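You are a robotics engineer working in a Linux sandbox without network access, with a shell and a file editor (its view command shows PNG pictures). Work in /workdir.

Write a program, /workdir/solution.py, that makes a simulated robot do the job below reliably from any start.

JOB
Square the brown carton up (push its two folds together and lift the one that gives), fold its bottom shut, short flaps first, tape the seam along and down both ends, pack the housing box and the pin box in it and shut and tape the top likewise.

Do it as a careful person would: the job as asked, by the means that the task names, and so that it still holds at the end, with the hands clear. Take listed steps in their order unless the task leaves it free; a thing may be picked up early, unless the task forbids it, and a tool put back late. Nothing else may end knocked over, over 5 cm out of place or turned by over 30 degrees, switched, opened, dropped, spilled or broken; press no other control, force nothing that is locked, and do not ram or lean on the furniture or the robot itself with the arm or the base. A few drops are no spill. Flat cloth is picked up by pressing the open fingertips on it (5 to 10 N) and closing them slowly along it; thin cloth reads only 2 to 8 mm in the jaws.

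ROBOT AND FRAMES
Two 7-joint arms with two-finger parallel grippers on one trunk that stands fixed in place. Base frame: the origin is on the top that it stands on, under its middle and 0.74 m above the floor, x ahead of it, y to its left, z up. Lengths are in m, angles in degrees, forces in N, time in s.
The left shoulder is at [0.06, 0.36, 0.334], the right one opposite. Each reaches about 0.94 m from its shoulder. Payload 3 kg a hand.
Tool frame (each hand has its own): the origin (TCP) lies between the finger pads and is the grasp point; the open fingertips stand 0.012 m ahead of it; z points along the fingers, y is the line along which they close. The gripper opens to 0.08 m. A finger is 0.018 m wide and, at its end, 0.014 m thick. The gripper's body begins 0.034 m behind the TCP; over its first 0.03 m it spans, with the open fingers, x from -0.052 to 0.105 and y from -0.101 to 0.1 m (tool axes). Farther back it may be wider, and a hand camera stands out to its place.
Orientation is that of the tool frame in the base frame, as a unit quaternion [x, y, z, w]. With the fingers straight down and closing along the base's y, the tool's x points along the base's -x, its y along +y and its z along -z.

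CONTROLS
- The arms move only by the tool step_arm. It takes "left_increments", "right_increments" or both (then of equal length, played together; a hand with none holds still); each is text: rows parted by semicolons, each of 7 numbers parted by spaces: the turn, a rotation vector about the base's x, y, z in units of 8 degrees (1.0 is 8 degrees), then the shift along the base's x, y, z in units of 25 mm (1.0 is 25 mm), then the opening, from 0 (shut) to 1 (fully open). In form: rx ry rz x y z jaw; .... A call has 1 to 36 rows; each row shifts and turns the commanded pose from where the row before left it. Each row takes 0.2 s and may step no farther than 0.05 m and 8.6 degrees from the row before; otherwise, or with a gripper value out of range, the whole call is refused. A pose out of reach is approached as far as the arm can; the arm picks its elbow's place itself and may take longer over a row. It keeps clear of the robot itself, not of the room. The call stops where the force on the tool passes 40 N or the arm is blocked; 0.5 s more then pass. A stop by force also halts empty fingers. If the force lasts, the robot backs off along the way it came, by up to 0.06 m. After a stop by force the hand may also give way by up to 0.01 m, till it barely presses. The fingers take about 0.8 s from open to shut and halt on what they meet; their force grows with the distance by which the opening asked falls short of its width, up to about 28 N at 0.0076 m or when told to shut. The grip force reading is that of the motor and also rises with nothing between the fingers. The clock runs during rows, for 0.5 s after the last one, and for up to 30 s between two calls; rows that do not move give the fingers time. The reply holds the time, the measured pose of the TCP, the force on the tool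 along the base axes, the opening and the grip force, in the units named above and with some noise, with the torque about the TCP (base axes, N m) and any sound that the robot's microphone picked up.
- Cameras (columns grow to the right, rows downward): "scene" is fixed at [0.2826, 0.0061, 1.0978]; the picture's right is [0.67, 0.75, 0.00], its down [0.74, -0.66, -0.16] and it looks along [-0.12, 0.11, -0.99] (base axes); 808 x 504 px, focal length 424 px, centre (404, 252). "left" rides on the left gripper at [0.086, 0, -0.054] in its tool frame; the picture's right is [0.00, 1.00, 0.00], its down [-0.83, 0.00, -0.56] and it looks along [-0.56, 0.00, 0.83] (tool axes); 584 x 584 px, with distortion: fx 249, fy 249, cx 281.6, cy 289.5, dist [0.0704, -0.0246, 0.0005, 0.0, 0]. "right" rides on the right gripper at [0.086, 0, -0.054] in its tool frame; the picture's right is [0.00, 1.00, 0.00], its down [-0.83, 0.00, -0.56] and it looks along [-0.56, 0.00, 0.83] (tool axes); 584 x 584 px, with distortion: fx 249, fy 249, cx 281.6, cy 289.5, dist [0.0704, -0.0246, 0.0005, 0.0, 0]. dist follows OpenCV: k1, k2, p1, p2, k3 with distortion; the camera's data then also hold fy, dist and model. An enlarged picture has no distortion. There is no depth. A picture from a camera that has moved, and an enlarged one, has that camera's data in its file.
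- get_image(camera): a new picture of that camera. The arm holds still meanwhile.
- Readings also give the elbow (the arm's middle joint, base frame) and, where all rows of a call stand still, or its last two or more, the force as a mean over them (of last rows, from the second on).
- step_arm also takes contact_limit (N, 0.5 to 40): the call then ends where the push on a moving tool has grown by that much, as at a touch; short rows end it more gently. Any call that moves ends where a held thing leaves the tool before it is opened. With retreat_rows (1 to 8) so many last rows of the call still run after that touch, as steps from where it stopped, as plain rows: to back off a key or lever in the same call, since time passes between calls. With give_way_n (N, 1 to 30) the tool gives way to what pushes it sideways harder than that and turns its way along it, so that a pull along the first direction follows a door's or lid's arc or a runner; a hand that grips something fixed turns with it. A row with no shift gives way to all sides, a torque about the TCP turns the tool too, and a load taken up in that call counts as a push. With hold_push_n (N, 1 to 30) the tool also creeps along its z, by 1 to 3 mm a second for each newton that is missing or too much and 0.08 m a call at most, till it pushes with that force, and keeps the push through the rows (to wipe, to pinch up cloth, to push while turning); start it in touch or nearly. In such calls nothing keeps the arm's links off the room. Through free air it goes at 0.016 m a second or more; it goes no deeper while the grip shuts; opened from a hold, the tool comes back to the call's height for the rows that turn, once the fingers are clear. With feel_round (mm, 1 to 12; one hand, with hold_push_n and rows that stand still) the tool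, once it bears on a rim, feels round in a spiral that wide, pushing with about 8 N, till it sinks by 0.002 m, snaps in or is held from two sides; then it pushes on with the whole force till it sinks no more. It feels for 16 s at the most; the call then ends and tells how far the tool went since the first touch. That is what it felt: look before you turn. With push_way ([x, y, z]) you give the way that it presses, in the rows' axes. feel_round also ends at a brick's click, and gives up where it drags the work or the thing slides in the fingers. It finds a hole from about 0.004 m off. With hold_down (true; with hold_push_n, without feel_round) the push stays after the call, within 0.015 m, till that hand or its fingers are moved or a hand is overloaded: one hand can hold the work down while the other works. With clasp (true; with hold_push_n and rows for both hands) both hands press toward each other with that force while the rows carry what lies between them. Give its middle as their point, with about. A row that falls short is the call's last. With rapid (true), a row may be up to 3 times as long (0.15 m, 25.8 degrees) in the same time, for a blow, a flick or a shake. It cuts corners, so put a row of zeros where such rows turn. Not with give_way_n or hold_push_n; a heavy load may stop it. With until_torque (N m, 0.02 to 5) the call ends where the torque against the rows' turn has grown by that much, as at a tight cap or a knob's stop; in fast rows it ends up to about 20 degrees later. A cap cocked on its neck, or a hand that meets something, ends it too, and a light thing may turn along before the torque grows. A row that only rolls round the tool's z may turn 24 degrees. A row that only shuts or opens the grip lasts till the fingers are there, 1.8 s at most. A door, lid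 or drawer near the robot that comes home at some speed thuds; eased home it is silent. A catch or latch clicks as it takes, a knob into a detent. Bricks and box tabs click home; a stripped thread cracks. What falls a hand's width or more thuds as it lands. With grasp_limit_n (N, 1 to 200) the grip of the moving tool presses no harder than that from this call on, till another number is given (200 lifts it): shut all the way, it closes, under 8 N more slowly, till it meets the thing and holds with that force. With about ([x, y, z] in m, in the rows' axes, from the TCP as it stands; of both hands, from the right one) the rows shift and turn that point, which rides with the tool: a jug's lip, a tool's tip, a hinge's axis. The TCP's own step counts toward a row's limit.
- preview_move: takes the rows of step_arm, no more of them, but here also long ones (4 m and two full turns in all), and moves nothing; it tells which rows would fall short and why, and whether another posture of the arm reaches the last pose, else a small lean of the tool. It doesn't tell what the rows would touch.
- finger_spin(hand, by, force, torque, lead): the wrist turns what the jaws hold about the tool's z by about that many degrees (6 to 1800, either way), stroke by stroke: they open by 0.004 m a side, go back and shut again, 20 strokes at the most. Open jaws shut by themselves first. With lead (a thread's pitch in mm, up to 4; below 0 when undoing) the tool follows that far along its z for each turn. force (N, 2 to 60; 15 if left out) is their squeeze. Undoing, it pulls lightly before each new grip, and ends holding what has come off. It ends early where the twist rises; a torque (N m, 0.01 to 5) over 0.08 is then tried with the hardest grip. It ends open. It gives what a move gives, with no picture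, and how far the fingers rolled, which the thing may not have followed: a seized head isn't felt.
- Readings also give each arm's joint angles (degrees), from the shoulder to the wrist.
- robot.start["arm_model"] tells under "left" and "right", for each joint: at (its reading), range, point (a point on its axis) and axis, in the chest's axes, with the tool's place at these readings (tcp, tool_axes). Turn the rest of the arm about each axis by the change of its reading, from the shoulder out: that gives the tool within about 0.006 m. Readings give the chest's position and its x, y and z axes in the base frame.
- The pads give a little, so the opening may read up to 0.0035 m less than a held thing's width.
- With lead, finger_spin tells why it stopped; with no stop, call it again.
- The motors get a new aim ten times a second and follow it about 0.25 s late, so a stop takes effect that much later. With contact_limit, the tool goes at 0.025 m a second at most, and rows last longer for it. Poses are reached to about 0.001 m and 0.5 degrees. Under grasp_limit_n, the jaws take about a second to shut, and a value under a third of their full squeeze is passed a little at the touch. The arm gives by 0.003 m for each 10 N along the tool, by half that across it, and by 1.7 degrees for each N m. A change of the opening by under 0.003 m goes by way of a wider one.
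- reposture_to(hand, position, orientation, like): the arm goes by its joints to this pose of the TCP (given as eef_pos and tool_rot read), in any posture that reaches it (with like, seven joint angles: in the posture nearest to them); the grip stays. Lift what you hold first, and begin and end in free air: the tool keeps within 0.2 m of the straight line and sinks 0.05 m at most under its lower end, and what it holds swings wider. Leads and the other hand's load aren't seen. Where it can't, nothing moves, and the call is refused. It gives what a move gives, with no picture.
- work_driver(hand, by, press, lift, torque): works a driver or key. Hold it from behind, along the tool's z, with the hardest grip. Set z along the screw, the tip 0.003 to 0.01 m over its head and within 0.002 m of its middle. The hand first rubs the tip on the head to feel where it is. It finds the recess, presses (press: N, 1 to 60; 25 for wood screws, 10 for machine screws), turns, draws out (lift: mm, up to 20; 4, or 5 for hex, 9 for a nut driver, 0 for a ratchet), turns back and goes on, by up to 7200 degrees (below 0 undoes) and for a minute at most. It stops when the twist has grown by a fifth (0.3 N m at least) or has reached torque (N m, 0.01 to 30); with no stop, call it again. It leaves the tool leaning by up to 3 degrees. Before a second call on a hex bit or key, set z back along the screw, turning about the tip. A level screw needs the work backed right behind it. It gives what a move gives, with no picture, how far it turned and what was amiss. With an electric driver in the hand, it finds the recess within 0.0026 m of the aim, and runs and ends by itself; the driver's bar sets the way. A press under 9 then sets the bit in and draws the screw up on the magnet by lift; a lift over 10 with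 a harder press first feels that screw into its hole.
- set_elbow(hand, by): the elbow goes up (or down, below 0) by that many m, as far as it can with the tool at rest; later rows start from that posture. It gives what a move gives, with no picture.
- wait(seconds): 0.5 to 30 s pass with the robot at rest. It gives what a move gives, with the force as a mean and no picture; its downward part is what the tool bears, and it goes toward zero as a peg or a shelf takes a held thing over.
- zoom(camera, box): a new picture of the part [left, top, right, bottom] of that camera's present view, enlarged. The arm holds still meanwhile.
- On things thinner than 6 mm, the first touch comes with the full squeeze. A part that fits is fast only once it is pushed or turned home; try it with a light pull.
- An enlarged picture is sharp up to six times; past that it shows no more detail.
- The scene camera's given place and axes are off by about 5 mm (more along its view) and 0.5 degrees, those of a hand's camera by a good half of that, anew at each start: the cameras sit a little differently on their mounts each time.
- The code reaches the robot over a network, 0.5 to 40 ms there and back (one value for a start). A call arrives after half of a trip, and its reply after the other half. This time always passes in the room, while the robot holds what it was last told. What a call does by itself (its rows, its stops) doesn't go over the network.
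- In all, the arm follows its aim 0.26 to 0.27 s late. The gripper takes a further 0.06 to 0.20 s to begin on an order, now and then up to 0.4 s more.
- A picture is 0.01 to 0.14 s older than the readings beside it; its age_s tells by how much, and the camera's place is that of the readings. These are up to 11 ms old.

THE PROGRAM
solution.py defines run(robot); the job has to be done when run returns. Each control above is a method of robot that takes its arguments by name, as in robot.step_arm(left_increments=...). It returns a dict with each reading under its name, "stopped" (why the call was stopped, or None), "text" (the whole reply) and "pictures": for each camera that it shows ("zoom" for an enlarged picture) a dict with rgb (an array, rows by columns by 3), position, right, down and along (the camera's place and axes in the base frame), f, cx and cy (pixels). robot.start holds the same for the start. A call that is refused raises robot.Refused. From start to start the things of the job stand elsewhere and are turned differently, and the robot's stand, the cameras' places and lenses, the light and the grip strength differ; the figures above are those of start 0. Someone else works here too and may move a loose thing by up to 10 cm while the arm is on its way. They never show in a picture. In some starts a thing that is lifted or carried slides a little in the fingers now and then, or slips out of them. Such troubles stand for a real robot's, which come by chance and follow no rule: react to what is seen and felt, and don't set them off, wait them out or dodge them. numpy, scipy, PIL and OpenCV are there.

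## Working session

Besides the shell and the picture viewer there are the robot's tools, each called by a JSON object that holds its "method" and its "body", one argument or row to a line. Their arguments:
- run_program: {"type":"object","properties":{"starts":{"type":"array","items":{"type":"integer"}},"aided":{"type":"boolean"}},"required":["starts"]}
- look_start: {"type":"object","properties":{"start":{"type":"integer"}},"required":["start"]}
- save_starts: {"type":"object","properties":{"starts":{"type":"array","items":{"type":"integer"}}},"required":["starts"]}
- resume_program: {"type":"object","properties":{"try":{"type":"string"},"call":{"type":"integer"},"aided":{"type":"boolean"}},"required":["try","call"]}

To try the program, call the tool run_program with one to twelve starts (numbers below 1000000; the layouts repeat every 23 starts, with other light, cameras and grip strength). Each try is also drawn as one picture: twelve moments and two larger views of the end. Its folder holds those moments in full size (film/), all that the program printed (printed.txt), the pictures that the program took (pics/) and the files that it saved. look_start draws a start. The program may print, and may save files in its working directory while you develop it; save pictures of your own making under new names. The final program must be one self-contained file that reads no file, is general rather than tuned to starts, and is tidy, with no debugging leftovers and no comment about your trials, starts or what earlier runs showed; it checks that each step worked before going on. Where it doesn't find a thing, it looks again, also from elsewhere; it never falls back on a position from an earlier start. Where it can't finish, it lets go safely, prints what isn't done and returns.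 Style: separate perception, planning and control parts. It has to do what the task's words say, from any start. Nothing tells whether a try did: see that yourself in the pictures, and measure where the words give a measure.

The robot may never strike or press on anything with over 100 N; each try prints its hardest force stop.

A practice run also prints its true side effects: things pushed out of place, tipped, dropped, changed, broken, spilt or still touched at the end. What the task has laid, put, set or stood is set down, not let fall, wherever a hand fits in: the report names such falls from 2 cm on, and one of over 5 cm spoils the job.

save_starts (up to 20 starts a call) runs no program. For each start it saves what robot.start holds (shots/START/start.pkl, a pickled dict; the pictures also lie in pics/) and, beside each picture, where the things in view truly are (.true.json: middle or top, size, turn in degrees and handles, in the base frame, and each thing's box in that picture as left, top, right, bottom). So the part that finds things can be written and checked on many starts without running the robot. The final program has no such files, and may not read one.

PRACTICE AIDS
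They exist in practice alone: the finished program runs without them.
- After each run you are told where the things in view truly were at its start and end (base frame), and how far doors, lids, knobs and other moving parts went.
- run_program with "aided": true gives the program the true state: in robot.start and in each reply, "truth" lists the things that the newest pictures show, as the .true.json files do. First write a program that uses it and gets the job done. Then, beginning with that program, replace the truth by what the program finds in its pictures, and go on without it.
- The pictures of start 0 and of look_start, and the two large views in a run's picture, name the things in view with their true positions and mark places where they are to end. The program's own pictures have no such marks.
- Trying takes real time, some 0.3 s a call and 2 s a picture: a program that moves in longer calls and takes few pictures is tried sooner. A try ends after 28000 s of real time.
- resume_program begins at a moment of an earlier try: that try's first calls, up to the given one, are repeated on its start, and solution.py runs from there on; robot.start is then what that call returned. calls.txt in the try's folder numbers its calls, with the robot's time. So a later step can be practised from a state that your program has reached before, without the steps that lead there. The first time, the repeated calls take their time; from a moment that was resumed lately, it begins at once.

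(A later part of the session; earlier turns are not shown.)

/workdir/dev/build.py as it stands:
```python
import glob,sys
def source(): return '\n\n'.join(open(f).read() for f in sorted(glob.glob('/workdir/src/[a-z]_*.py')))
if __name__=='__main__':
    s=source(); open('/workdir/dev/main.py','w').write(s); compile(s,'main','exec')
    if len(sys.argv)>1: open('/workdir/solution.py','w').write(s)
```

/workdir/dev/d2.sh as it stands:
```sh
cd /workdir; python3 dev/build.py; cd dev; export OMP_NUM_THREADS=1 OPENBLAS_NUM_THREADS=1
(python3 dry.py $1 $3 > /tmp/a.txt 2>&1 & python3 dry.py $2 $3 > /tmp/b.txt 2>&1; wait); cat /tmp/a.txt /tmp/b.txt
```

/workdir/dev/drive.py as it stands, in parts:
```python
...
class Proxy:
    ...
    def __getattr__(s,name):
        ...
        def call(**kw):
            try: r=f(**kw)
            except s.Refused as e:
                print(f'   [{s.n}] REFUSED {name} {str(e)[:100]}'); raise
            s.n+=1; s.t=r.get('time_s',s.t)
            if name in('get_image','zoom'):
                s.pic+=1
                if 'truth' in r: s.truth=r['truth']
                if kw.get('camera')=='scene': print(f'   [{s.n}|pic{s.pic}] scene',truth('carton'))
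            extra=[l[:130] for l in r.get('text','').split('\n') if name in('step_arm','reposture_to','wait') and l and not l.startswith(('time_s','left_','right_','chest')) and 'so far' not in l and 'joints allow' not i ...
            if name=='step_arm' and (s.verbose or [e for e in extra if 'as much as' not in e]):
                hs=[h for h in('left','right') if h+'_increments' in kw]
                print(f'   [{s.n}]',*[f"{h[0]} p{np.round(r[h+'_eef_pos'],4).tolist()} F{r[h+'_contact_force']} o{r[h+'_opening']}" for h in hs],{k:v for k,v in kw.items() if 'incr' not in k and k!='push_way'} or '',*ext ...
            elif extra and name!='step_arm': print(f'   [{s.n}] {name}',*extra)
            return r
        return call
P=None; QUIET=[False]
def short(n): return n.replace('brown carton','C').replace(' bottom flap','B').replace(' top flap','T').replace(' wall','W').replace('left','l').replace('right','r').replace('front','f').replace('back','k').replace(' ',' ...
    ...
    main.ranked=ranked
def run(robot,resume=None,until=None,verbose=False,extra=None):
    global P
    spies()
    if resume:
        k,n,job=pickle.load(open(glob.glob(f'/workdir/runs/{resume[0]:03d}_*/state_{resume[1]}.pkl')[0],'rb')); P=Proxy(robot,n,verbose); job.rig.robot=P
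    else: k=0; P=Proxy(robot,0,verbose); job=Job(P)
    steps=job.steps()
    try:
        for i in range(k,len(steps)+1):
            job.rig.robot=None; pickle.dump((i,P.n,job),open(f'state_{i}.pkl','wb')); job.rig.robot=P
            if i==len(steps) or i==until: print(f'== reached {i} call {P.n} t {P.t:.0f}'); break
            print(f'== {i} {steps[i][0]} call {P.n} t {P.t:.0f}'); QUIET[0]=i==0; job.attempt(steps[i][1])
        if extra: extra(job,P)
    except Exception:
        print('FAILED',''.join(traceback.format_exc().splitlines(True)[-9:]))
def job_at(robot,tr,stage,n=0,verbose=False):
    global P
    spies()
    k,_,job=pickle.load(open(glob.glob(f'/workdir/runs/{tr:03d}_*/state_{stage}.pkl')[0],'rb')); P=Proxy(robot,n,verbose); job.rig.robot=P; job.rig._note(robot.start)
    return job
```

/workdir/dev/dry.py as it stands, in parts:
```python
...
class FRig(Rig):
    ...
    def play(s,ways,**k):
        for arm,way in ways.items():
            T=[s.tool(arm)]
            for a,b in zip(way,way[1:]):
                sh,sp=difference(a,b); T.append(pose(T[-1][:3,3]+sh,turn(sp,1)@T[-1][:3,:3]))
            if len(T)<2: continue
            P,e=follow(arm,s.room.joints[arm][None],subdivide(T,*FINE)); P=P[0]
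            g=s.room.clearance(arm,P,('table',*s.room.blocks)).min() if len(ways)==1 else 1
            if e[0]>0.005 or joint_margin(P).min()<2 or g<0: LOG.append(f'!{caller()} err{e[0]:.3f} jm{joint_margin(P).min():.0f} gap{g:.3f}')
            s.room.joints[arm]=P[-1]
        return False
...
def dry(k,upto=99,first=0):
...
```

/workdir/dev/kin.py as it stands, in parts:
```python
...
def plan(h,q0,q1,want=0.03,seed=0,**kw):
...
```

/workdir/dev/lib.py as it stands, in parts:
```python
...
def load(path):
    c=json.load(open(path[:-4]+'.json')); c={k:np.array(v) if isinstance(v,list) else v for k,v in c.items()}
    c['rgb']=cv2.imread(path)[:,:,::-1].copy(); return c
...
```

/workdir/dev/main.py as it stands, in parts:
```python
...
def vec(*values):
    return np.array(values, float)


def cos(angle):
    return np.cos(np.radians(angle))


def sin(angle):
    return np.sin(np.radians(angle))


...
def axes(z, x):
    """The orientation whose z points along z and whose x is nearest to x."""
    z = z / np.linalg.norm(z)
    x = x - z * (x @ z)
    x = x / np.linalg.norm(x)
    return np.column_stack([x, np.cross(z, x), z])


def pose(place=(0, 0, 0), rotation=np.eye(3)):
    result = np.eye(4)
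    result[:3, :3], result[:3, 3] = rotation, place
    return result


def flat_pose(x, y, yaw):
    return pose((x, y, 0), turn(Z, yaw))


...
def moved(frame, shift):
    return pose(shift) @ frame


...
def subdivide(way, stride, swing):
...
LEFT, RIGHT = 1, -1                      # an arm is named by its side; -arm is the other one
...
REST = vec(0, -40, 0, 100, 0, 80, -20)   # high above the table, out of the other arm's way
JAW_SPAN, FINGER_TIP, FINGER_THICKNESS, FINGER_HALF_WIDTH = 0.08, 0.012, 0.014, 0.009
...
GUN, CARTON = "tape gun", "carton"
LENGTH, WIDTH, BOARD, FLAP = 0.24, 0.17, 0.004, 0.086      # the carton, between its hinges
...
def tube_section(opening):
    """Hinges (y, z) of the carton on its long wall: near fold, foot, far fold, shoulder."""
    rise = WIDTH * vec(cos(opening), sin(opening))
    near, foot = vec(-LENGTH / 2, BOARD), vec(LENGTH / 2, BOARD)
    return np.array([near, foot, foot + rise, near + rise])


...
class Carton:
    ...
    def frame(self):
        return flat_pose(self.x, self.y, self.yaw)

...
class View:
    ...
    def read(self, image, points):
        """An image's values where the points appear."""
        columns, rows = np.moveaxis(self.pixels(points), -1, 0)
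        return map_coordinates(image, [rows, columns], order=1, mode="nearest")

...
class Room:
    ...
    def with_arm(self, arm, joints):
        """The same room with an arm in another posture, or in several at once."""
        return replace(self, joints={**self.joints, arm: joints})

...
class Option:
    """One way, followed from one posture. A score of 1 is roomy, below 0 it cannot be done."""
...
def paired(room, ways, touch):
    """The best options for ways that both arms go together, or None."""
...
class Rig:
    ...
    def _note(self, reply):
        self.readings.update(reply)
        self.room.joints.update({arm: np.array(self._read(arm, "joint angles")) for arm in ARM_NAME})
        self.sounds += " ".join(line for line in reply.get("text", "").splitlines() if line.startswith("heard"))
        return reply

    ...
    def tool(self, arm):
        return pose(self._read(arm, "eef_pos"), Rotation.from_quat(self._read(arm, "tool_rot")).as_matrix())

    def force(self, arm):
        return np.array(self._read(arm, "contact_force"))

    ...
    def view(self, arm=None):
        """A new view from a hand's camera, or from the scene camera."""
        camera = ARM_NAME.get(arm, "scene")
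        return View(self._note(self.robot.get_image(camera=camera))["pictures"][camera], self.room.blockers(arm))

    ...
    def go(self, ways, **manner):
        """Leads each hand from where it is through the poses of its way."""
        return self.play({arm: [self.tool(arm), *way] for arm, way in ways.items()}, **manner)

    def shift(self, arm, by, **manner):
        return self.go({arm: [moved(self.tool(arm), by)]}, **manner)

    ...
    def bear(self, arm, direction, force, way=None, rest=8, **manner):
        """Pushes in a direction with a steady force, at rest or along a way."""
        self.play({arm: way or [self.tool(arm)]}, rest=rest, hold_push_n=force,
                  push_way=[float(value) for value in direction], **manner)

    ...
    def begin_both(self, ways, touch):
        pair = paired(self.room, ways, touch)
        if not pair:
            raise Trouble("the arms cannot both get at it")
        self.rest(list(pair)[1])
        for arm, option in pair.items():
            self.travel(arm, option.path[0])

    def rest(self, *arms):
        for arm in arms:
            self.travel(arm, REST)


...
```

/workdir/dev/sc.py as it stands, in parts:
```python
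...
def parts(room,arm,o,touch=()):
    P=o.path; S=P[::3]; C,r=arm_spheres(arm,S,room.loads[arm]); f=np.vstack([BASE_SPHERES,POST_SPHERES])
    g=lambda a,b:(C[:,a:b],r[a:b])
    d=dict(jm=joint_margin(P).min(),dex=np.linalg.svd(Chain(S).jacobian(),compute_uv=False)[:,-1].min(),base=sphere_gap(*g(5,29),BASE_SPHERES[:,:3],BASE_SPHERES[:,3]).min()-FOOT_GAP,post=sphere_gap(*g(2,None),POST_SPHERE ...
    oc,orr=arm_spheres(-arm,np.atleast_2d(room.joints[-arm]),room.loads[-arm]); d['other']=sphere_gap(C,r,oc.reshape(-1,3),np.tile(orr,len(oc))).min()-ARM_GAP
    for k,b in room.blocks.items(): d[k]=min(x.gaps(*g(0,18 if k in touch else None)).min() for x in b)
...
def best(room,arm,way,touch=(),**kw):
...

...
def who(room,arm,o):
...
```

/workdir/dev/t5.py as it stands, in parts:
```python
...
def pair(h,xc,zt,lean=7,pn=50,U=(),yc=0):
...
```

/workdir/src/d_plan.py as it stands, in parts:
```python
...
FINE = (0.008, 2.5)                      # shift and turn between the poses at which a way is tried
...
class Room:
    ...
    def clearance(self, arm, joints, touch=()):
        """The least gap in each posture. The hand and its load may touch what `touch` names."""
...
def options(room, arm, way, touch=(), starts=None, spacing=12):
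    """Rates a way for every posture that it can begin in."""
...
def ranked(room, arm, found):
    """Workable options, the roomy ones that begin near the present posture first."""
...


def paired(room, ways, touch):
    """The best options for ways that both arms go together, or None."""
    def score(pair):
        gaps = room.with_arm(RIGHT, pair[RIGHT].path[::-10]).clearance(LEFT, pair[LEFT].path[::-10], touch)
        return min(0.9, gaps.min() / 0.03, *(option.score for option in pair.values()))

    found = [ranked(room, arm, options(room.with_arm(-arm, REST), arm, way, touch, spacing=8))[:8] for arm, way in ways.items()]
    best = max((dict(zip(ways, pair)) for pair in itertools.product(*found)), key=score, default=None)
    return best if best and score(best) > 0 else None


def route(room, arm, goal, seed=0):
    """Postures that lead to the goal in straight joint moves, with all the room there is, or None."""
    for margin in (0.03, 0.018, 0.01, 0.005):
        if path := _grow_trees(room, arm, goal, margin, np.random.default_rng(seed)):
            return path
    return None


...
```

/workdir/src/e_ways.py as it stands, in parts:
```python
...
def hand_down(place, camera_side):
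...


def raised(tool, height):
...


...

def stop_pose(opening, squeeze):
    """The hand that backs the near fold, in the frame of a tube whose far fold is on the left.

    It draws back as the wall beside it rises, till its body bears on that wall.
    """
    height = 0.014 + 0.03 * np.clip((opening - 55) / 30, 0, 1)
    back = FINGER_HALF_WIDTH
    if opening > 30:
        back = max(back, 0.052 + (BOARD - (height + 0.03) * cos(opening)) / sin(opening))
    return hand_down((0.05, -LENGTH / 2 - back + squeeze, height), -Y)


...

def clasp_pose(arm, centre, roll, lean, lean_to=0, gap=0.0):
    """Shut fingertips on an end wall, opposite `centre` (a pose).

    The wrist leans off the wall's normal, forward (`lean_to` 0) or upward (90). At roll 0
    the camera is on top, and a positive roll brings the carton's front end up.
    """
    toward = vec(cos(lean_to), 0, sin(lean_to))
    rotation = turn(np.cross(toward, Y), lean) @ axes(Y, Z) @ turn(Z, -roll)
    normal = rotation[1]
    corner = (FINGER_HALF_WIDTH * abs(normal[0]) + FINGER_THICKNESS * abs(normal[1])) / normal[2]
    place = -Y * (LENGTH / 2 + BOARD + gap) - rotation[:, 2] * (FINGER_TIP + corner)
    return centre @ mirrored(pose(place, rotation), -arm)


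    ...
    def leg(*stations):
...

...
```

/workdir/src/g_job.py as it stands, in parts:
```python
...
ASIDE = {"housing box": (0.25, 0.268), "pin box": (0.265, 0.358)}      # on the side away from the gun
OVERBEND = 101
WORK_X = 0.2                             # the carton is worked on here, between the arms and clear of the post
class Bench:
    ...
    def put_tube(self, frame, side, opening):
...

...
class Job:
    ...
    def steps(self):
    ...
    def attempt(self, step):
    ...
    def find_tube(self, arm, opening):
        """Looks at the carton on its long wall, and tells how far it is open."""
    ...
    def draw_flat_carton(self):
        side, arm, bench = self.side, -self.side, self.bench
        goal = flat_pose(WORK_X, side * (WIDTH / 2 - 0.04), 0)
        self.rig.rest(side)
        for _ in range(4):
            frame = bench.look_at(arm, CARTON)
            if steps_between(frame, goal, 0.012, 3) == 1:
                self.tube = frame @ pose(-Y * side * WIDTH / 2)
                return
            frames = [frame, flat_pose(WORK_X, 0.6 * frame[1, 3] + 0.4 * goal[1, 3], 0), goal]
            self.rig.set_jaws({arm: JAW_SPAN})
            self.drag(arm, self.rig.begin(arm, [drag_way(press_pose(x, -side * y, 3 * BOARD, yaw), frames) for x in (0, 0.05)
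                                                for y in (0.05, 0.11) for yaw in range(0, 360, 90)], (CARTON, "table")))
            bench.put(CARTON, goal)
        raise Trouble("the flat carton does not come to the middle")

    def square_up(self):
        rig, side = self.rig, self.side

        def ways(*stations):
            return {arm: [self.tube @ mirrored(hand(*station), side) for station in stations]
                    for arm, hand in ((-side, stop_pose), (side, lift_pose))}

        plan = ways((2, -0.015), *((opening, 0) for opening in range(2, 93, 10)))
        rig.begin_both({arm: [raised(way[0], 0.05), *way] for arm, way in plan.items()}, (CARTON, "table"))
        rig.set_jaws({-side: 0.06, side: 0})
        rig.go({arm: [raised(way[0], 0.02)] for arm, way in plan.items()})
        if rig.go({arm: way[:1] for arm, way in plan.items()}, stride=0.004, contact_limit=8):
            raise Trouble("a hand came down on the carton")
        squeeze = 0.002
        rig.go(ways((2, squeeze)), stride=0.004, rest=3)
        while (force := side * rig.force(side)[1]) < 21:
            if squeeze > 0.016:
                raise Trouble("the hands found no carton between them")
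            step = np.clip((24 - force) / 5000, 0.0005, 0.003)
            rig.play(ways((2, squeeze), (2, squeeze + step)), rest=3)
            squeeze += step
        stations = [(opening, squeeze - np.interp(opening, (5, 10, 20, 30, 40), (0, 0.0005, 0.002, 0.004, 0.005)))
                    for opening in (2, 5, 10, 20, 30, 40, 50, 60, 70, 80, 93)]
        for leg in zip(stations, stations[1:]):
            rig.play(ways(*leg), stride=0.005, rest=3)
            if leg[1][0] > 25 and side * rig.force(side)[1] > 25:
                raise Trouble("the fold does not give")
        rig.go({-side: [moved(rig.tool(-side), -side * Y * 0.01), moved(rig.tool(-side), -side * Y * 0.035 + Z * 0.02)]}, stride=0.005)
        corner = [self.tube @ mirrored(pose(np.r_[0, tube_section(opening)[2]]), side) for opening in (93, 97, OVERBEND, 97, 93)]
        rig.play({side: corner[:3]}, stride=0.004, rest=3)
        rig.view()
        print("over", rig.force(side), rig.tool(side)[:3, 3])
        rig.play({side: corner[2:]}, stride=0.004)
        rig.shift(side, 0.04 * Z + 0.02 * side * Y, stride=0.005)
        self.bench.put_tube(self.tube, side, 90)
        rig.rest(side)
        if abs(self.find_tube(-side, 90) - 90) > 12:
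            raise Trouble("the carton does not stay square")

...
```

```bash
cd /workdir; python3 - <<'E'
import re
p='src/e_ways.py'; s=open(p).read()
a=s.index('def stop_pose'); b=s.index('def clasp_pose')
s=s[:a]+'''def slid(opening):
    """The tube is slid toward the middle of the table while its far fold rises."""
    return Y * 0.05 * np.clip((opening - 30) / 50, 0, 1)


def stop_pose(opening, squeeze):
    """The hand that backs the near fold, in the frame of a tube whose far fold is on the left.

    It draws back as the wall beside it rises, till its body bears on that wall.
    """
    height = 0.014 + 0.03 * np.clip((opening - 55) / 30, 0, 1)
    back = FINGER_HALF_WIDTH
    if opening > 30:
        back = max(back, 0.052 + (BOARD - (height + 0.03) * cos(opening)) / sin(opening))
    return hand_down(vec(0.02, -LENGTH / 2 - back + squeeze, height) + slid(opening), -Y)


def lift_pose(opening, squeeze):
    """The shut hand that lifts the far fold, in the same frame. It swings round as the fold rises."""
    lean, swing = 33, 80 * np.clip((opening - 15) / 65, 0, 1)
    to_wrist = X * cos(swing) - Y * sin(swing)
    rotation = axes(-to_wrist * sin(lean) - Z * cos(lean), -to_wrist)
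    y, z = tube_section(opening)[2] + (BOARD * sin(opening) - squeeze - 0.002 * cos(opening), 0.002)
    beside = 0.012 * cos(swing) + FINGER_HALF_WIDTH / cos(lean) * sin(swing)
    return pose(vec(0.032 - 0.015 * sin(swing), y + beside, z) - rotation[:, 2] * 0.004 + slid(opening), rotation)


'''+s[b:]
open(p,'w').write(s)
p='src/g_job.py'; s=open(p).read()
s=s.replace("OVERBEND = 101","OVERBEND = 136")
a=s.index('        rig.go({-side: [moved(rig.tool(-side), -side * Y * 0.01)'); b=s.index('        if abs(self.find_tube(-side, 90)')
s=s[:a]+'''        rig.bear(side, -Z, 12, hold_down=True)
        rig.view()
        rig.go({-side: [moved(rig.tool(-side), -side * Y * 0.01), moved(rig.tool(-side), -side * Y * 0.035 + Z * 0.02)]}, stride=0.005)
        self.bench.put_tube(moved(self.tube, side * slid(90)), side, 90)
        rig.rest(-side)
        for first, last in ((93, OVERBEND), (OVERBEND, 94)):
            rig.bear(side, -Z, 12, ways(*((opening, 0) for opening in np.linspace(first, last, 6)))[side], rest=3, stride=0.005)
            rig.view()
            print(rig.force(side))
        rig.shift(side, 0.04 * Z + 0.01 * side * Y, stride=0.005)
        self.tube = moved(self.tube, side * slid(90))
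        rig.rest(side)
'''+s[b:]
s=s.replace("""            if leg[1][0] > 25 and""","""            if leg[1][0] in (5,30,60,93): rig.view()
            if leg[1][0] > 25 and""")
s=s.replace("for opening in range(2, 93, 10)))\n        rig.begin_both({arm: [raised(way[0], 0.05), *way] for arm, way in plan.items()}","for opening in range(2, 93, 10)))\n        plan[side] += ways((110, 0), (OVERBEND, 0))[side]\n        rig.begin_both({arm: [raised(way[0], 0.05), *way] for arm, way in plan.items()}")
s=s.replace("goal = flat_pose(WORK_X, side * (WIDTH / 2 - 0.04), 0)","goal = flat_pose(WORK_X + 0.005, side * (WIDTH / 2 - 0.04), 0)")
open(p,'w').write(s)
p='dev/drive.py'; s=open(p).read()
s=s.replace("def run(robot,resume=None,until=None,verbose=False,extra=None):","def run(robot,resume=None,until=None,verbose=False,extra=None,once=True):")
s=s.replace("job.attempt(steps[i][1])","steps[i][1]() if once else job.attempt(steps[i][1])")
open(p,'w').write(s)
E
python3 dev/build.py; cat > solution.py <<'E'
import sys; sys.path.insert(0,'/workdir/dev')
import drive
def run(robot): drive.run(robot,resume=(53,3),until=5)
E
```

```text
(no output)
```

{"method": "resume_program", "body": {
  "try": "053_start0",
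  "call": 84,
  "aided": true
}}

```text
start 0: the program ran to its end; ended at 164 s after 0 calls; force stops 0; side effects: none; picture: runs/059_start0/film.png
truly, at the start (base frame, m): housing box middle [0.196, -0.172, 0.015], turned -57.0 degrees; brown carton inside top [0.16, 0.165, 0.089], turned 90.0 degrees; pin box middle [0.043, -0.122, 0.02], turned -80.0 degrees; brown carton back bottom flap middle [0.209, 0.335, 0.012], turned to 0.0 degrees (shut 90.0, open 0.0)
truly, at the end (base frame, m): housing box middle [0.25, -0.267, 0.015], turned -179.0 degrees; brown carton inside top [0.247, -0.042, 0.089], turned 91.0 degrees; pin box middle [0.266, -0.359, 0.02], turned -180.0 degrees; brown carton back bottom flap middle [0.294, 0.129, 0.012], turned to 0.0 degrees (shut 90.0, open 0.0); brown carton back wall middle [0.2, 0.127, 0.012], turned to 178.0 degrees (shut 90.0, open 0.0); brown carton front bottom flap middle [0.297, -0.041, 0.002], turned to 0.0 degrees (shut 90.0, open 0.0); brown carton left bottom flap middle [0.293, -0.077, 0.008], turned to 0.3 degrees (shut 90.0, open 0.0); brown carton left wall middle [0.203, -0.078, 0.009], turned to 2.0 degrees (shut 90.0, open 0.0); brown carton back top flap middle [0.106, 0.125, 0.012], turned to 0.0 degrees (shut 90.0, open 0.0); brown carton front top flap middle [0.109, -0.045, 0.002], turned to 0.0 degrees (shut 90.0, open 0.0); brown carton left top flap middle [0.113, -0.08, 0.009], turned to 0.0 degrees (shut 90.0, open 0.0)
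truly, parts that move: brown carton back bottom flap turns from 90 (shut) to 0 (open) degrees: 0 at the start, 0 to 0 on the way, 0 at the end; brown carton back wall turns from 90 (shut) to 0 (open) degrees: 178 at the start, 178 to 178 on the way, 178 at the end; brown carton front bottom flap turns from 90 (shut) to 0 (open) degrees: 0 at the start, 0 to 0 on the way, 0 at the end; brown carton left bottom flap turns from 90 (shut) to 0 (open) degrees: 0.3 at the start, 0.3 to 0.3 on the way, 0.3 at the end; brown carton left wall turns from 90 (shut) to 0 (open) degrees: 2 at the start, 2 to 2 on the way, 2 at the end; brown carton back top flap turns from 90 (shut) to 0 (open) degrees: 0 at the start, 0 to 0 on the way, 0 at the end; brown carton front top flap turns from 90 (shut) to 0 (open) degrees: 0 at the start, 0 to 0 on the way, 0 at the end; brown carton left top flap turns from 90 (shut) to 0 (open) degrees: 0 at the start, 0 to 0 on the way, 0 at the end
== 3 square the carton up call 84 t 164
FAILED   File "/workdir/dev/drive.py", line 63, in run
    print(f'== {i} {steps[i][0]} call {P.n} t {P.t:.0f}'); QUIET[0]=i==0; steps[i][1]() if once else job.attempt(steps[i][1])
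                                                                          ~~~~~~~~~~~^^
  File "/workdir/dev/main.py", line 1332, in square_up
    rig.begin_both({arm: [raised(way[0], 0.05), *way] for arm, way in plan.items()}, (CARTON, "table"))
    ~~~~~~~~~~~~~~^^^^^^^^^^^^^^^^^^^^^^^^^^^^^^^^^^^^^^^^^^^^^^^^^^^^^^^^^^^^^^^^^^^^^^^^^^^^^^^^^^^^^
  File "/workdir/dev/main.py", line 1089, in begin_both
    raise Trouble("the arms cannot both get at it")
main.Trouble: the arms cannot both get at it
```

```bash
cd /workdir; sed -i '/plan\[side\] += ways/d' src/g_job.py; python3 dev/build.py; cat > solution.py <<'E'
import sys; sys.path.insert(0,'/workdir/dev')
import drive
def run(robot): drive.run(robot,resume=(53,3),until=5)
E
cd dev; cat > s12.py <<'E'
from sc import *
import pickle
k,n,job=pickle.load(open('/workdir/runs/053_start0/state_3.pkl','rb')); side=1
for dx in (0,0.007):
  st=[(2,-0.015)]+[(o,0) for o in range(2,93,10)]
  w={a:[moved(job.tube,X*dx)@h(*s) for s in st] for a,h in ((-1,stop_pose),(1,lift_pose))}
  w={a:[raised(x[0],0.05)]+x for a,x in w.items()}
  for a in w: print(best(job.room.with_arm(-a,REST),a,w[a],(CARTON,'table')))
  print(paired(job.room,w,(CARTON,'table')) is not None)
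E
python3 s12.py
```

```text
0.73 n4 [28, 13, 31, 156, 151, -14, -180]->[39, 18, 23, 154, 145, -12, -172] jm:13.069 dex:0.035 housing box:0.022
0.75 n12 [-88, 73, 76, 162, -67, 83, 62]->[-39, 71, 99, 151, -57, 107, 30] jm:12.011 dex:0.143 self:0.029 htab:0.027
True
0.73 n4 [26, 14, 31, 155, 151, -15, -182]->[37, 18, 23, 153, 146, -13, -174] jm:13.127 dex:0.037 housing box:0.022
0.86 n13 [-89, 81, 75, 160, -70, 90, 64]->[-38, 78, 99, 149, -60, 113, 32] jm:13.687 dex:0.147 htab:0.027
True
```

{"method": "resume_program", "body": {
  "try": "053_start0",
  "call": 84,
  "aided": true
}}

```text
start 0: the program ran to its end; ended at 235 s after 38 calls; force stops 0; side effects: dp carton right bottom is still touched; picture: runs/060_start0/film.png
truly, at the start (base frame, m): housing box middle [0.196, -0.172, 0.015], turned -57.0 degrees; brown carton inside top [0.16, 0.165, 0.089], turned 90.0 degrees; pin box middle [0.043, -0.122, 0.02], turned -80.0 degrees; brown carton back bottom flap middle [0.209, 0.335, 0.012], turned to 0.0 degrees (shut 90.0, open 0.0)
truly, at the end (base frame, m): housing box middle [0.25, -0.267, 0.015], turned -179.0 degrees; pin box middle [0.266, -0.359, 0.02], turned -180.0 degrees; brown carton right bottom flap middle [0.243, 0.074, 0.07], turned to 1.4 degrees (shut 90.0, open 0.0); brown carton right wall middle [0.154, 0.062, 0.071], turned to 129.1 degrees (shut 90.0, open 0.0); brown carton front bottom flap middle [0.256, 0.009, 0.002], turned to 0.1 degrees (shut 90.0, open 0.0); brown carton back bottom flap middle [0.271, -0.098, 0.137], turned to 0.0 degrees (shut 90.0, open 0.0); brown carton back wall middle [0.178, -0.111, 0.137], turned to 50.9 degrees (shut 90.0, open 0.0); brown carton right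 top flap middle [0.065, 0.05, 0.071], turned to -0.0 degrees (shut 90.0, open 0.0); brown carton back top flap middle [0.085, -0.124, 0.137], turned to 0.0 degrees (shut 90.0, open 0.0); brown carton left top flap middle [0.099, -0.191, 0.068], turned to 0.0 degrees (shut 90.0, open 0.0)
truly, parts that move: brown carton back bottom flap turns from 90 (shut) to 0 (open) degrees: 0 at the start, 0 to 0 on the way, 0 at the end; brown carton back wall turns from 90 (shut) to 0 (open) degrees: 178 at the start, 50.9 to 178 on the way, 50.9 at the end; brown carton front bottom flap turns from 90 (shut) to 0 (open) degrees: 0 at the start, 0 to 0.1 on the way, 0.1 at the end; brown carton left bottom flap turns from 90 (shut) to 0 (open) degrees: 0.3 at the start, 0.3 to 0.3 on the way, 0.3 at the end; brown carton left wall turns from 90 (shut) to 0 (open) degrees: 2 at the start, 2 to 129.1 on the way, 129.1 at the end; brown carton back top flap turns from 90 (shut) to 0 (open) degrees: 0 at the start, 0 to 0 on the way, 0 at the end; brown carton front top flap turns from 90 (shut) to 0 (open) degrees: 0 at the start, 0 to 0.8 on the way, 0.7 at the end; brown carton left top flap turns from 90 (shut) to 0 (open) degrees: 0 at the start, 0 to 0 on the way, 0 at the end
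== 3 square the carton up call 84 t 164
   [101|pic1] scene fB:0 fT:0 inside:[0.247, -0.04, 0.089],90.0 kB:0 kT:0 kW:176 lB:0 lT:0 lW:4
   [105|pic2] scene fB:0 fT:0 inside:[0.244, -0.035, 0.089],92.0 kB:0 kT:0 kW:150 lB:0 lT:0 lW:30
   [109|pic3] scene fB:0 fT:0 inside:[0.236, -0.019, 0.097],95.0 kB:0 kT:0 kW:128 lB:0 lT:0 lW:52 rT:-0
   [113|pic4] scene fB:0 fT:1 inside:[0.222, 0.003, 0.089],98.0 kB:0 kT:0 kW:94 lB:0 lT:0 lW:86 rT:-0
   [115|pic5] scene fB:0 fT:1 inside:[0.222, 0.003, 0.089],98.0 kB:0 kT:0 kW:94 lB:0 lT:0 lW:86 rT:-0
   [122] l p[0.2209, 0.0373, 0.1311] F[-0.4, 0.2, 0.4] o0.0 {'hold_push_n': 12} left hand out of reach, approached as far as the arm can: row 27 (row 27: joint 1 at its end (1 is at the shoulder); short by 0.00
FAILED     ~~~~~~~~~^^^^^^^^^^^^^^^^^^^^^^^^^^^^^^^^^^^^^^^^^^^^^^^^^^^^^^^^^^^^^^
              push_way=[float(value) for value in direction], **manner)
              ^^^^^^^^^^^^^^^^^^^^^^^^^^^^^^^^^^^^^^^^^^^^^^^^^^^^^^^^^
  File "/workdir/dev/main.py", line 1031, in play
    if self._judge(self.robot.step_arm(**increments, **manner)):
       ~~~~~~~~~~~^^^^^^^^^^^^^^^^^^^^^^^^^^^^^^^^^^^^^^^^^^^^^
  File "/workdir/dev/main.py", line 994, in _judge
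    raise Trouble("an arm fell short of its aim")
main.Trouble: an arm fell short of its aim
```

```bash
cd /workdir; cat dev/film.py; ls runs/060_start0/film runs/060_start0/pics; tail -45 runs/060_start0/calls.txt | head -3; python3 dev/sheet.py 060 -c 3 -h 330
```

```text
import sys,glob,cv2,numpy as np,os
runs=sorted(glob.glob('/workdir/runs/*'),key=lambda s:int(os.path.basename(s).split('_')[0]))
run=runs[-1] if sys.argv[1]=='.' else [r for r in runs if int(os.path.basename(r).split('_')[0])==int(sys.argv[1])][0]
fs=sorted(glob.glob(run+'/film/*.png')); idx=[int(x) for x in sys.argv[2].split(',')] if len(sys.argv)>2 else range(len(fs))
ims=[]
for i in idx:
    im=cv2.imread(fs[i]); im=cv2.resize(im,(520,324) if len(idx)>4 else (700,437),interpolation=cv2.INTER_AREA); g=np.percentile(im,98); im=np.clip(im*(235/max(g,120)),0,255).astype(np.uint8); cv2.putText(im,os.path.basename(fs[i]),(4,16),0,0.5,(0,255,255),1); ims.append(im)
c=3 if len(idx)>4 else 2
while len(ims)%c: ims.append(ims[0]*0)
cv2.imwrite('/workdir/view/a.png',np.vstack([np.hstack(ims[i:i+c]) for i in range(0,len(ims),c)]))
runs/060_start0/film:
00_164s.png
01_174s.png
02_184s.png
03_194s.png
04_194s.png
05_201s.png
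06_201s.png
07_207s.png
08_214s.png
09_216s.png
10_229s.png
11_235s.png

runs/060_start0/pics:
110_right.json
110_right.png
130_scene.json
130_scene.png
134_scene.json
134_scene.png
138_scene.json
138_scene.png
142_scene.json
142_scene.png
144_scene.json
144_scene.png
78 152.0 s step_arm
79 154.1 s step_arm
80 156.2 s step_arm
['/workdir/runs/060_start0'] 6
```

View /workdir/runs/060_start0/film.png

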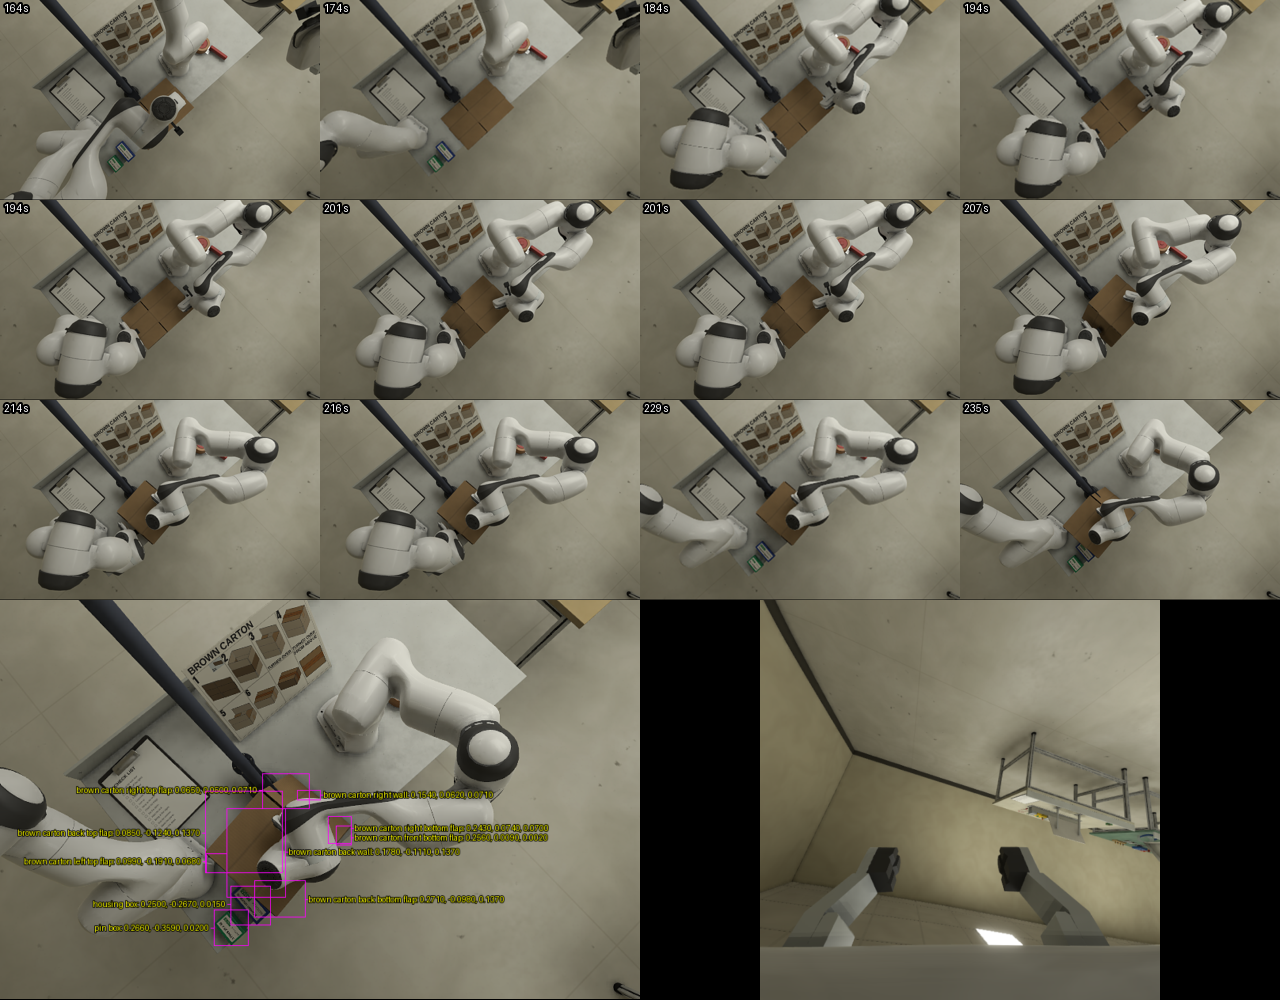

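```bash
cd /workdir; sed -i 's/vec(0.032 - 0.015 \* sin(swing), y + beside, z)/vec(0.042 - 0.014 * cos(swing) + 0.016 * sin(swing), y + beside, z)/' src/e_ways.py; python3 - <<'E'
p='/workdir/dev/drive.py'; s=open(p).read()
s=s.replace("""o{r[h+'_opening']}" for h in hs]""","""o{r[h+'_opening']} q{np.round(r[h+'_joint angles']).astype(int).tolist()}" for h in hs]""").replace("l[:130]","l[:260]")
open(p,'w').write(s)
E
python3 dev/build.py; cat > solution.py <<'E'
import sys; sys.path.insert(0,'/workdir/dev')
import drive
def run(robot): drive.run(robot,resume=(53,3),until=4,verbose=True)
E
```

```text
(no output)
```

{"method": "resume_program", "body": {
  "try": "053_start0",
  "call": 84,
  "aided": true
}}

```text
start 0: the program ran to its end; ended at 184 s after 17 calls; force stops 0; side effects: none; picture: runs/061_start0/film.png
truly, at the start (base frame, m): housing box middle [0.196, -0.172, 0.015], turned -57.0 degrees; brown carton inside top [0.16, 0.165, 0.089], turned 90.0 degrees; pin box middle [0.043, -0.122, 0.02], turned -80.0 degrees; brown carton back bottom flap middle [0.209, 0.335, 0.012], turned to 0.0 degrees (shut 90.0, open 0.0)
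truly, at the end (base frame, m): brown carton middle [0.203, -0.043, 0.002], turned 91.0 degrees; housing box middle [0.25, -0.267, 0.015], turned -179.0 degrees; brown carton inside top [0.247, -0.042, 0.089], turned 91.0 degrees; brown carton left wall middle [0.203, -0.078, 0.009], turned to 2.0 degrees (shut 90.0, open 0.0); brown carton left bottom flap middle [0.293, -0.077, 0.008], turned to 0.3 degrees (shut 90.0, open 0.0); brown carton left top flap middle [0.113, -0.08, 0.009], turned to 0.0 degrees (shut 90.0, open 0.0); brown carton front bottom flap middle [0.297, -0.041, 0.002], turned to 0.0 degrees (shut 90.0, open 0.0); brown carton front top flap middle [0.109, -0.045, 0.002], turned to 0.0 degrees (shut 90.0, open 0.0); brown carton back bottom flap middle [0.294, 0.129, 0.012], turned to 0.0 degrees (shut 90.0, open 0.0); brown carton back wall middle [0.2, 0.127, 0.012], turned to 178.0 degrees (shut 90.0, open 0.0); brown carton back top flap middle [0.106, 0.125, 0.012], turned to 0.0 degrees (shut 90.0, open 0.0); red tape gun middle [0.086, 0.586, 0.029], turned -170.0 degrees
truly, parts that move: brown carton back bottom flap turns from 90 (shut) to 0 (open) degrees: 0 at the start, 0 to 0 on the way, 0 at the end; brown carton back wall turns from 90 (shut) to 0 (open) degrees: 178 at the start, 178 to 178 on the way, 178 at the end; brown carton front bottom flap turns from 90 (shut) to 0 (open) degrees: 0 at the start, 0 to 0 on the way, 0 at the end; brown carton left bottom flap turns from 90 (shut) to 0 (open) degrees: 0.3 at the start, 0.3 to 0.3 on the way, 0.3 at the end; brown carton left wall turns from 90 (shut) to 0 (open) degrees: 2 at the start, 2 to 2 on the way, 2 at the end; brown carton back top flap turns from 90 (shut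) to 0 (open) degrees: 0 at the start, 0 to 0 on the way, 0 at the end; brown carton front top flap turns from 90 (shut) to 0 (open) degrees: 0 at the start, 0 to 0 on the way, 0 at the end; brown carton left top flap turns from 90 (shut) to 0 (open) degrees: 0 at the start, 0 to 0 on the way, 0 at the end
== 3 square the carton up call 84 t 164
   [93] REFUSED reposture_to it found no way there; nothing moved
   [95] REFUSED reposture_to it found no way there; nothing moved
   [95] REFUSED reposture_to it found no way there; nothing moved
   [95] REFUSED reposture_to it found no way there; nothing moved
   [95] REFUSED reposture_to it found no way there; nothing moved
   [95] REFUSED reposture_to it found no way there; nothing moved
FAILED   File "/workdir/dev/main.py", line 1331, in square_up
    rig.begin_both({arm: [raised(way[0], 0.05), *way] for arm, way in plan.items()}, (CARTON, "table"))
    ~~~~~~~~~~~~~~^^^^^^^^^^^^^^^^^^^^^^^^^^^^^^^^^^^^^^^^^^^^^^^^^^^^^^^^^^^^^^^^^^^^^^^^^^^^^^^^^^^^^
  File "/workdir/dev/main.py", line 1092, in begin_both
    self.travel(arm, option.path[0])
    ~~~~~~~~~~~^^^^^^^^^^^^^^^^^^^^^
  File "/workdir/dev/main.py", line 1067, in travel
    raise Trouble(f"the {ARM_NAME[arm]} arm found no way")
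main.Trouble: the left arm found no way
```

```bash
cd /workdir; python3 - <<'E'
p='/workdir/dev/drive.py'; s=open(p).read()
s=s.replace("""print(f'   [{s.n}] REFUSED {name} {str(e)[:100]}'); raise""","""print(f'   [{s.n}] REFUSED {name} {str(e)[:60]}',*(refusal(kw) if name=='reposture_to' else ())); raise""")
s=s.replace("P=None; QUIET=[False]","""P=None; QUIET=[False]; JOB=[None]
def refusal(kw):
    import sc
    job=JOB[0]; arm=1 if kw['hand']=='left' else -1; a=job.room.joints[arm]; b=np.array(kw['like']); o=Option(0,None,np.linspace(a,b,10))
    return kw['hand'],a.round().astype(int).tolist(),b.round().astype(int).tolist(),sc.parts(job.room,arm,o),sc.who(job.room,arm,o)""")
s=s.replace("    steps=job.steps()\n","    steps=job.steps(); JOB[0]=job\n").replace("job.rig._note(robot.start)\n","job.rig._note(robot.start); JOB[0]=job\n")
open(p,'w').write(s)
E
sed -i 's/^np.set_printoptions(precision=3.*$/np.set_printoptions(precision=4,suppress=True,linewidth=200)/' dev/sc.py
```

```text
(no output)
```

{"method": "resume_program", "body": {
  "try": "053_start0",
  "call": 84,
  "aided": true
}}

```text
start 0: the program ran to its end; ended at 185 s after 17 calls; force stops 0; side effects: none; picture: runs/062_start0/film.png
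truly, at the start (base frame, m): housing box middle [0.196, -0.172, 0.015], turned -57.0 degrees; brown carton inside top [0.16, 0.165, 0.089], turned 90.0 degrees; pin box middle [0.043, -0.122, 0.02], turned -80.0 degrees; brown carton back bottom flap middle [0.209, 0.335, 0.012], turned to 0.0 degrees (shut 90.0, open 0.0)
truly, at the end (base frame, m): brown carton middle [0.203, -0.043, 0.002], turned 91.0 degrees; housing box middle [0.25, -0.267, 0.015], turned -179.0 degrees; brown carton inside top [0.247, -0.042, 0.089], turned 91.0 degrees; brown carton left wall middle [0.203, -0.078, 0.009], turned to 2.0 degrees (shut 90.0, open 0.0); brown carton left bottom flap middle [0.293, -0.077, 0.008], turned to 0.3 degrees (shut 90.0, open 0.0); brown carton left top flap middle [0.113, -0.08, 0.009], turned to 0.0 degrees (shut 90.0, open 0.0); brown carton front bottom flap middle [0.297, -0.041, 0.002], turned to 0.0 degrees (shut 90.0, open 0.0); brown carton front top flap middle [0.109, -0.045, 0.002], turned to 0.0 degrees (shut 90.0, open 0.0); brown carton back bottom flap middle [0.294, 0.129, 0.012], turned to 0.0 degrees (shut 90.0, open 0.0); brown carton back wall middle [0.2, 0.127, 0.012], turned to 178.0 degrees (shut 90.0, open 0.0); brown carton back top flap middle [0.106, 0.125, 0.012], turned to 0.0 degrees (shut 90.0, open 0.0); red tape gun middle [0.086, 0.586, 0.029], turned -170.0 degrees
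truly, parts that move: brown carton back bottom flap turns from 90 (shut) to 0 (open) degrees: 0 at the start, 0 to 0 on the way, 0 at the end; brown carton back wall turns from 90 (shut) to 0 (open) degrees: 178 at the start, 178 to 178 on the way, 178 at the end; brown carton front bottom flap turns from 90 (shut) to 0 (open) degrees: 0 at the start, 0 to 0 on the way, 0 at the end; brown carton left bottom flap turns from 90 (shut) to 0 (open) degrees: 0.3 at the start, 0.3 to 0.3 on the way, 0.3 at the end; brown carton left wall turns from 90 (shut) to 0 (open) degrees: 2 at the start, 2 to 2 on the way, 2 at the end; brown carton back top flap turns from 90 (shut) to 0 (open) degrees: 0 at the start, 0 to 0 on the way, 0 at the end; brown carton front top flap turns from 90 (shut) to 0 (open) degrees: 0 at the start, 0 to 0 on the way, 0 at the end; brown carton left top flap turns from 90 (shut) to 0 (open) degrees: 0 at the start, 0 to 0 on the way, 0 at the end
== 3 square the carton up call 84 t 164
   [93] REFUSED reposture_to it found no way there; nothing moved left [42, -56, -52, 131, -32, 82, 20] [90, -79, -105, 162, -70, 89, 64] jm:11.794 dex:0.143 self:0.026 base:0.061@9/10 s23-6 self:0.026@9/10 s11-1 other:0.278@9/10 s18-25
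   [95] REFUSED reposture_to it found no way there; nothing moved left [74, -74, -87, 152, -59, 89, 51] [90, -79, -105, 162, -70, 89, 64] jm:11.794 dex:0.143 self:0.026 base:0.061@9/10 s23-6 self:0.026@9/10 s11-1 other:0.278@9/10 s18-25
   [95] REFUSED reposture_to it found no way there; nothing moved left [74, -74, -87, 152, -59, 89, 51] [90, -79, -105, 162, -70, 89, 64] jm:11.794 dex:0.143 self:0.026 base:0.061@9/10 s23-6 self:0.026@9/10 s11-1 other:0.278@9/10 s18-25
   [95] REFUSED reposture_to it found no way there; nothing moved left [74, -74, -87, 152, -59, 89, 51] [90, -79, -105, 162, -70, 89, 64] jm:11.794 dex:0.143 self:0.026 base:0.061@9/10 s23-6 self:0.026@9/10 s11-1 other:0.278@9/10 s18-25
   [95] REFUSED reposture_to it found no way there; nothing moved left [74, -74, -87, 152, -59, 89, 51] [90, -79, -105, 162, -70, 89, 64] jm:11.794 dex:0.143 self:0.026 base:0.061@9/10 s23-6 self:0.026@9/10 s11-1 other:0.278@9/10 s18-25
   [95] REFUSED reposture_to it found no way there; nothing moved left [74, -74, -87, 152, -59, 89, 51] [90, -79, -105, 162, -70, 89, 64] jm:11.794 dex:0.143 self:0.026 base:0.061@9/10 s23-6 self:0.026@9/10 s11-1 other:0.278@9/10 s18-25
FAILED   File "/workdir/dev/main.py", line 1331, in square_up
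    rig.begin_both({arm: [raised(way[0], 0.05), *way] for arm, way in plan.items()}, (CARTON, "table"))
    ~~~~~~~~~~~~~~^^^^^^^^^^^^^^^^^^^^^^^^^^^^^^^^^^^^^^^^^^^^^^^^^^^^^^^^^^^^^^^^^^^^^^^^^^^^^^^^^^^^^
  File "/workdir/dev/main.py", line 1092, in begin_both
    self.travel(arm, option.path[0])
    ~~~~~~~~~~~^^^^^^^^^^^^^^^^^^^^^
  File "/workdir/dev/main.py", line 1067, in travel
    raise Trouble(f"the {ARM_NAME[arm]} arm found no way")
main.Trouble: the left arm found no way
```

```bash
cd /workdir; python3 - <<'E'
p='src/d_plan.py'; s=open(p).read()
old=s[s.index('def paired'):s.index('def route')]
new='''def paired(room, ways, touch):
    """The best options for ways that both arms go together till the shorter one ends, or None."""
    common = {arm: len(subdivide(way[:min(map(len, ways.values()))], *FINE)) for arm, way in ways.items()}

    def score(pair):
        left, right = (pair[arm].path[common[arm] - 1::-10] for arm in (LEFT, RIGHT))
        gaps = room.with_arm(RIGHT, right).clearance(LEFT, left, touch)
        return min(0.9, gaps.min() / 0.03, *(option.score for option in pair.values()))

    found = [ranked(room, arm, options(room.with_arm(-arm, REST), arm, way, touch, spacing=8))[:8] for arm, way in ways.items()]
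    best = max((dict(zip(ways, pair)) for pair in itertools.product(*found)), key=score, default=None)
    return best if best and score(best) > 0 else None


'''
s=s.replace(old,new); open(p,'w').write(s)
p='src/g_job.py'; s=open(p).read()
s=s.replace("for opening in range(2, 93, 10)))\n","for opening in range(2, 93, 10)))\n        plan[side] += ways((110, 0), (OVERBEND, 0))[side]\n")
open(p,'w').write(s)
p='dev/dry.py'; s=open(p).read()
s=s.replace("LOG=[]","LOG=[]; PATHS=[]").replace("            s.room.joints[arm]=P[-1]","            s.room.joints[arm]=P[-1]; PATHS.append(P)")
s+="    pickle.dump(np.vstack(PATHS),open(f'/tmp/paths_{sys.argv[1]}.pkl','wb'))\n"
open(p,'w').write(s)
E
time sh dev/d2.sh 0,1 15,13
```

```text
Traceback (most recent call last):
  File "/workdir/dev/dry.py", line 69, in <module>
    for k in sys.argv[1].split(','): dry(int(k),int(sys.argv[2]) if len(sys.argv)>2 else 99)
                                     ~~~^^^^^^^^^^^^^^^^^^^^^^^^^^^^^^^^^^^^^^^^^^^^^^^^^^^^
  File "/workdir/dev/dry.py", line 63, in dry
    try: step()
         ~~~~^^
  File "/workdir/dev/main.py", line 1363, in square_up
    print(rig.force(side))
    ~~~~~^^^^^^^^^^^^^^^^^
  File "/workdir/dev/dry.py", line 53, in <lambda>
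    main.print=lambda *a,**k:LOG.append('plan %.2f'%a[1]) if a[0]=='plan' else None
                                                             ^^^^^^^^^^^^
ValueError: The truth value of an array with more than one element is ambiguous. Use a.any() or a.all()
Traceback (most recent call last):
  File "/workdir/dev/dry.py", line 69, in <module>
    for k in sys.argv[1].split(','): dry(int(k),int(sys.argv[2]) if len(sys.argv)>2 else 99)
                                     ~~~^^^^^^^^^^^^^^^^^^^^^^^^^^^^^^^^^^^^^^^^^^^^^^^^^^^^
  File "/workdir/dev/dry.py", line 63, in dry
    try: step()
         ~~~~^^
  File "/workdir/dev/main.py", line 1363, in square_up
    print(rig.force(side))
    ~~~~~^^^^^^^^^^^^^^^^^
  File "/workdir/dev/dry.py", line 53, in <lambda>
    main.print=lambda *a,**k:LOG.append('plan %.2f'%a[1]) if a[0]=='plan' else None
                                                             ^^^^^^^^^^^^
ValueError: The truth value of an array with more than one element is ambiguous. Use a.any() or a.all()
real	0m3.703s
user	0m5.981s
sys	0m0.274s
```

```bash
cd /workdir; sed -i "s/if a\[0\]=='plan' else None/if str(a[0])=='plan' else None/" dev/dry.py; time sh dev/d2.sh 0,1 15,13
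```

```text
== 0 side 1 47s
   !square_up err0.000 jm14 gap-0.005
   plan 0.56
   pack_boxes/carry_box 0.10 jm:13.609 dex:0.053 base:0.028 other:0.012 housing box:-0.010 pin box:0.003 carton:-0.001
   pack_boxes/carry_box 0.10 jm:13.609 dex:0.053 base:0.029 other:0.012 housing box:-0.002 pin box:0.003 carton:0.006
   !pack_boxes/carry_box err0.000 jm16 gap-0.000
   !pack_boxes/carry_box err0.000 jm14 gap-0.000
   fold_short_flaps/fold_flap 0.28 jm:4.409 dex:0.109 self:0.024 carton:0.031
   fold_short_flaps/crease_flap 0.28 jm:4.427 dex:0.126 post:0.009 pin box:0.033 carton:0.014
   plan 0.69
== 1 side 1 41s
   !square_up err0.000 jm14 gap-0.005
   plan 0.56
   pack_boxes/carry_box 0.10 jm:13.609 dex:0.053 base:0.028 other:0.012 housing box:-0.010 pin box:0.003 carton:-0.001
   pack_boxes/carry_box 0.10 jm:13.609 dex:0.053 base:0.029 other:0.012 housing box:-0.002 pin box:0.003 carton:0.006
   !pack_boxes/carry_box err0.000 jm16 gap-0.000
   !pack_boxes/carry_box err0.000 jm14 gap-0.000
   fold_short_flaps/fold_flap 0.28 jm:4.409 dex:0.109 self:0.024 carton:0.031
   fold_short_flaps/crease_flap 0.28 jm:4.427 dex:0.126 post:0.009 pin box:0.033 carton:0.014
   plan 0.69
== 15 side -1 50s
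   park_boxes/carry_box 0.10 jm:41.180 dex:0.097 base:0.020 other:0.030 housing box:-0.010 pin box:0.003
   park_boxes/carry_box 0.10 jm:41.180 dex:0.097 base:0.020 other:0.032 housing box:-0.002 pin box:0.003
   !square_up err0.000 jm14 gap-0.005
   fold_short_flaps/crease_flap 0.20 jm:3.257 dex:0.110 self:0.024 carton:0.014
   plan 0.85
   pack_boxes/carry_box 0.10 jm:16.984 dex:0.059 base:0.028 other:0.024 housing box:-0.010 pin box:0.003 carton:0.005
   pack_boxes/carry_box 0.10 jm:16.984 dex:0.059 base:0.029 other:0.024 housing box:-0.002 pin box:0.003 carton:-0.002
   !pack_boxes/carry_box err0.000 jm20 gap-0.001
   !pack_boxes/carry_box err0.000 jm17 gap-0.001
   fold_short_flaps/fold_flap 0.28 jm:4.409 dex:0.109 self:0.024 carton:0.031
   fold_short_flaps/crease_flap 0.28 jm:4.427 dex:0.126 post:0.009 pin box:0.033 carton:0.014
   plan 0.39
== 13 side -1 51s
   !square_up err0.000 jm14 gap-0.005
   fold_short_flaps/crease_flap 0.20 jm:3.257 dex:0.110 self:0.024 carton:0.014
   plan 0.75
   tape_seam/take_gun/free_gun 0.25 jm:5.174 dex:0.064 base:0.006 tape gun:0.001
   tape_seam/take_gun 0.22 jm:6.339 dex:0.016 base:0.007 tape gun:-0.030
   !tape_seam/take_gun err0.006 jm4 gap0.006
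   return_gun 0.22 jm:6.339 dex:0.016 base:0.007 leaflet:0.015
   pack_boxes/carry_box 0.10 jm:16.984 dex:0.059 base:0.028 other:0.024 housing box:-0.010 pin box:0.003 carton:0.005
   pack_boxes/carry_box 0.10 jm:16.984 dex:0.059 base:0.029 other:0.024 housing box:-0.002 pin box:0.003 carton:-0.002
   !pack_boxes/carry_box err0.000 jm20 gap-0.001
   !pack_boxes/carry_box err0.000 jm17 gap-0.001
   fold_short_flaps/fold_flap 0.28 jm:4.409 dex:0.109 self:0.024 carton:0.031
   fold_short_flaps/crease_flap 0.28 jm:4.427 dex:0.126 post:0.009 pin box:0.033 carton:0.014
   plan 0.17
real	1m41.279s
user	2m56.731s
sys	0m4.506s
```

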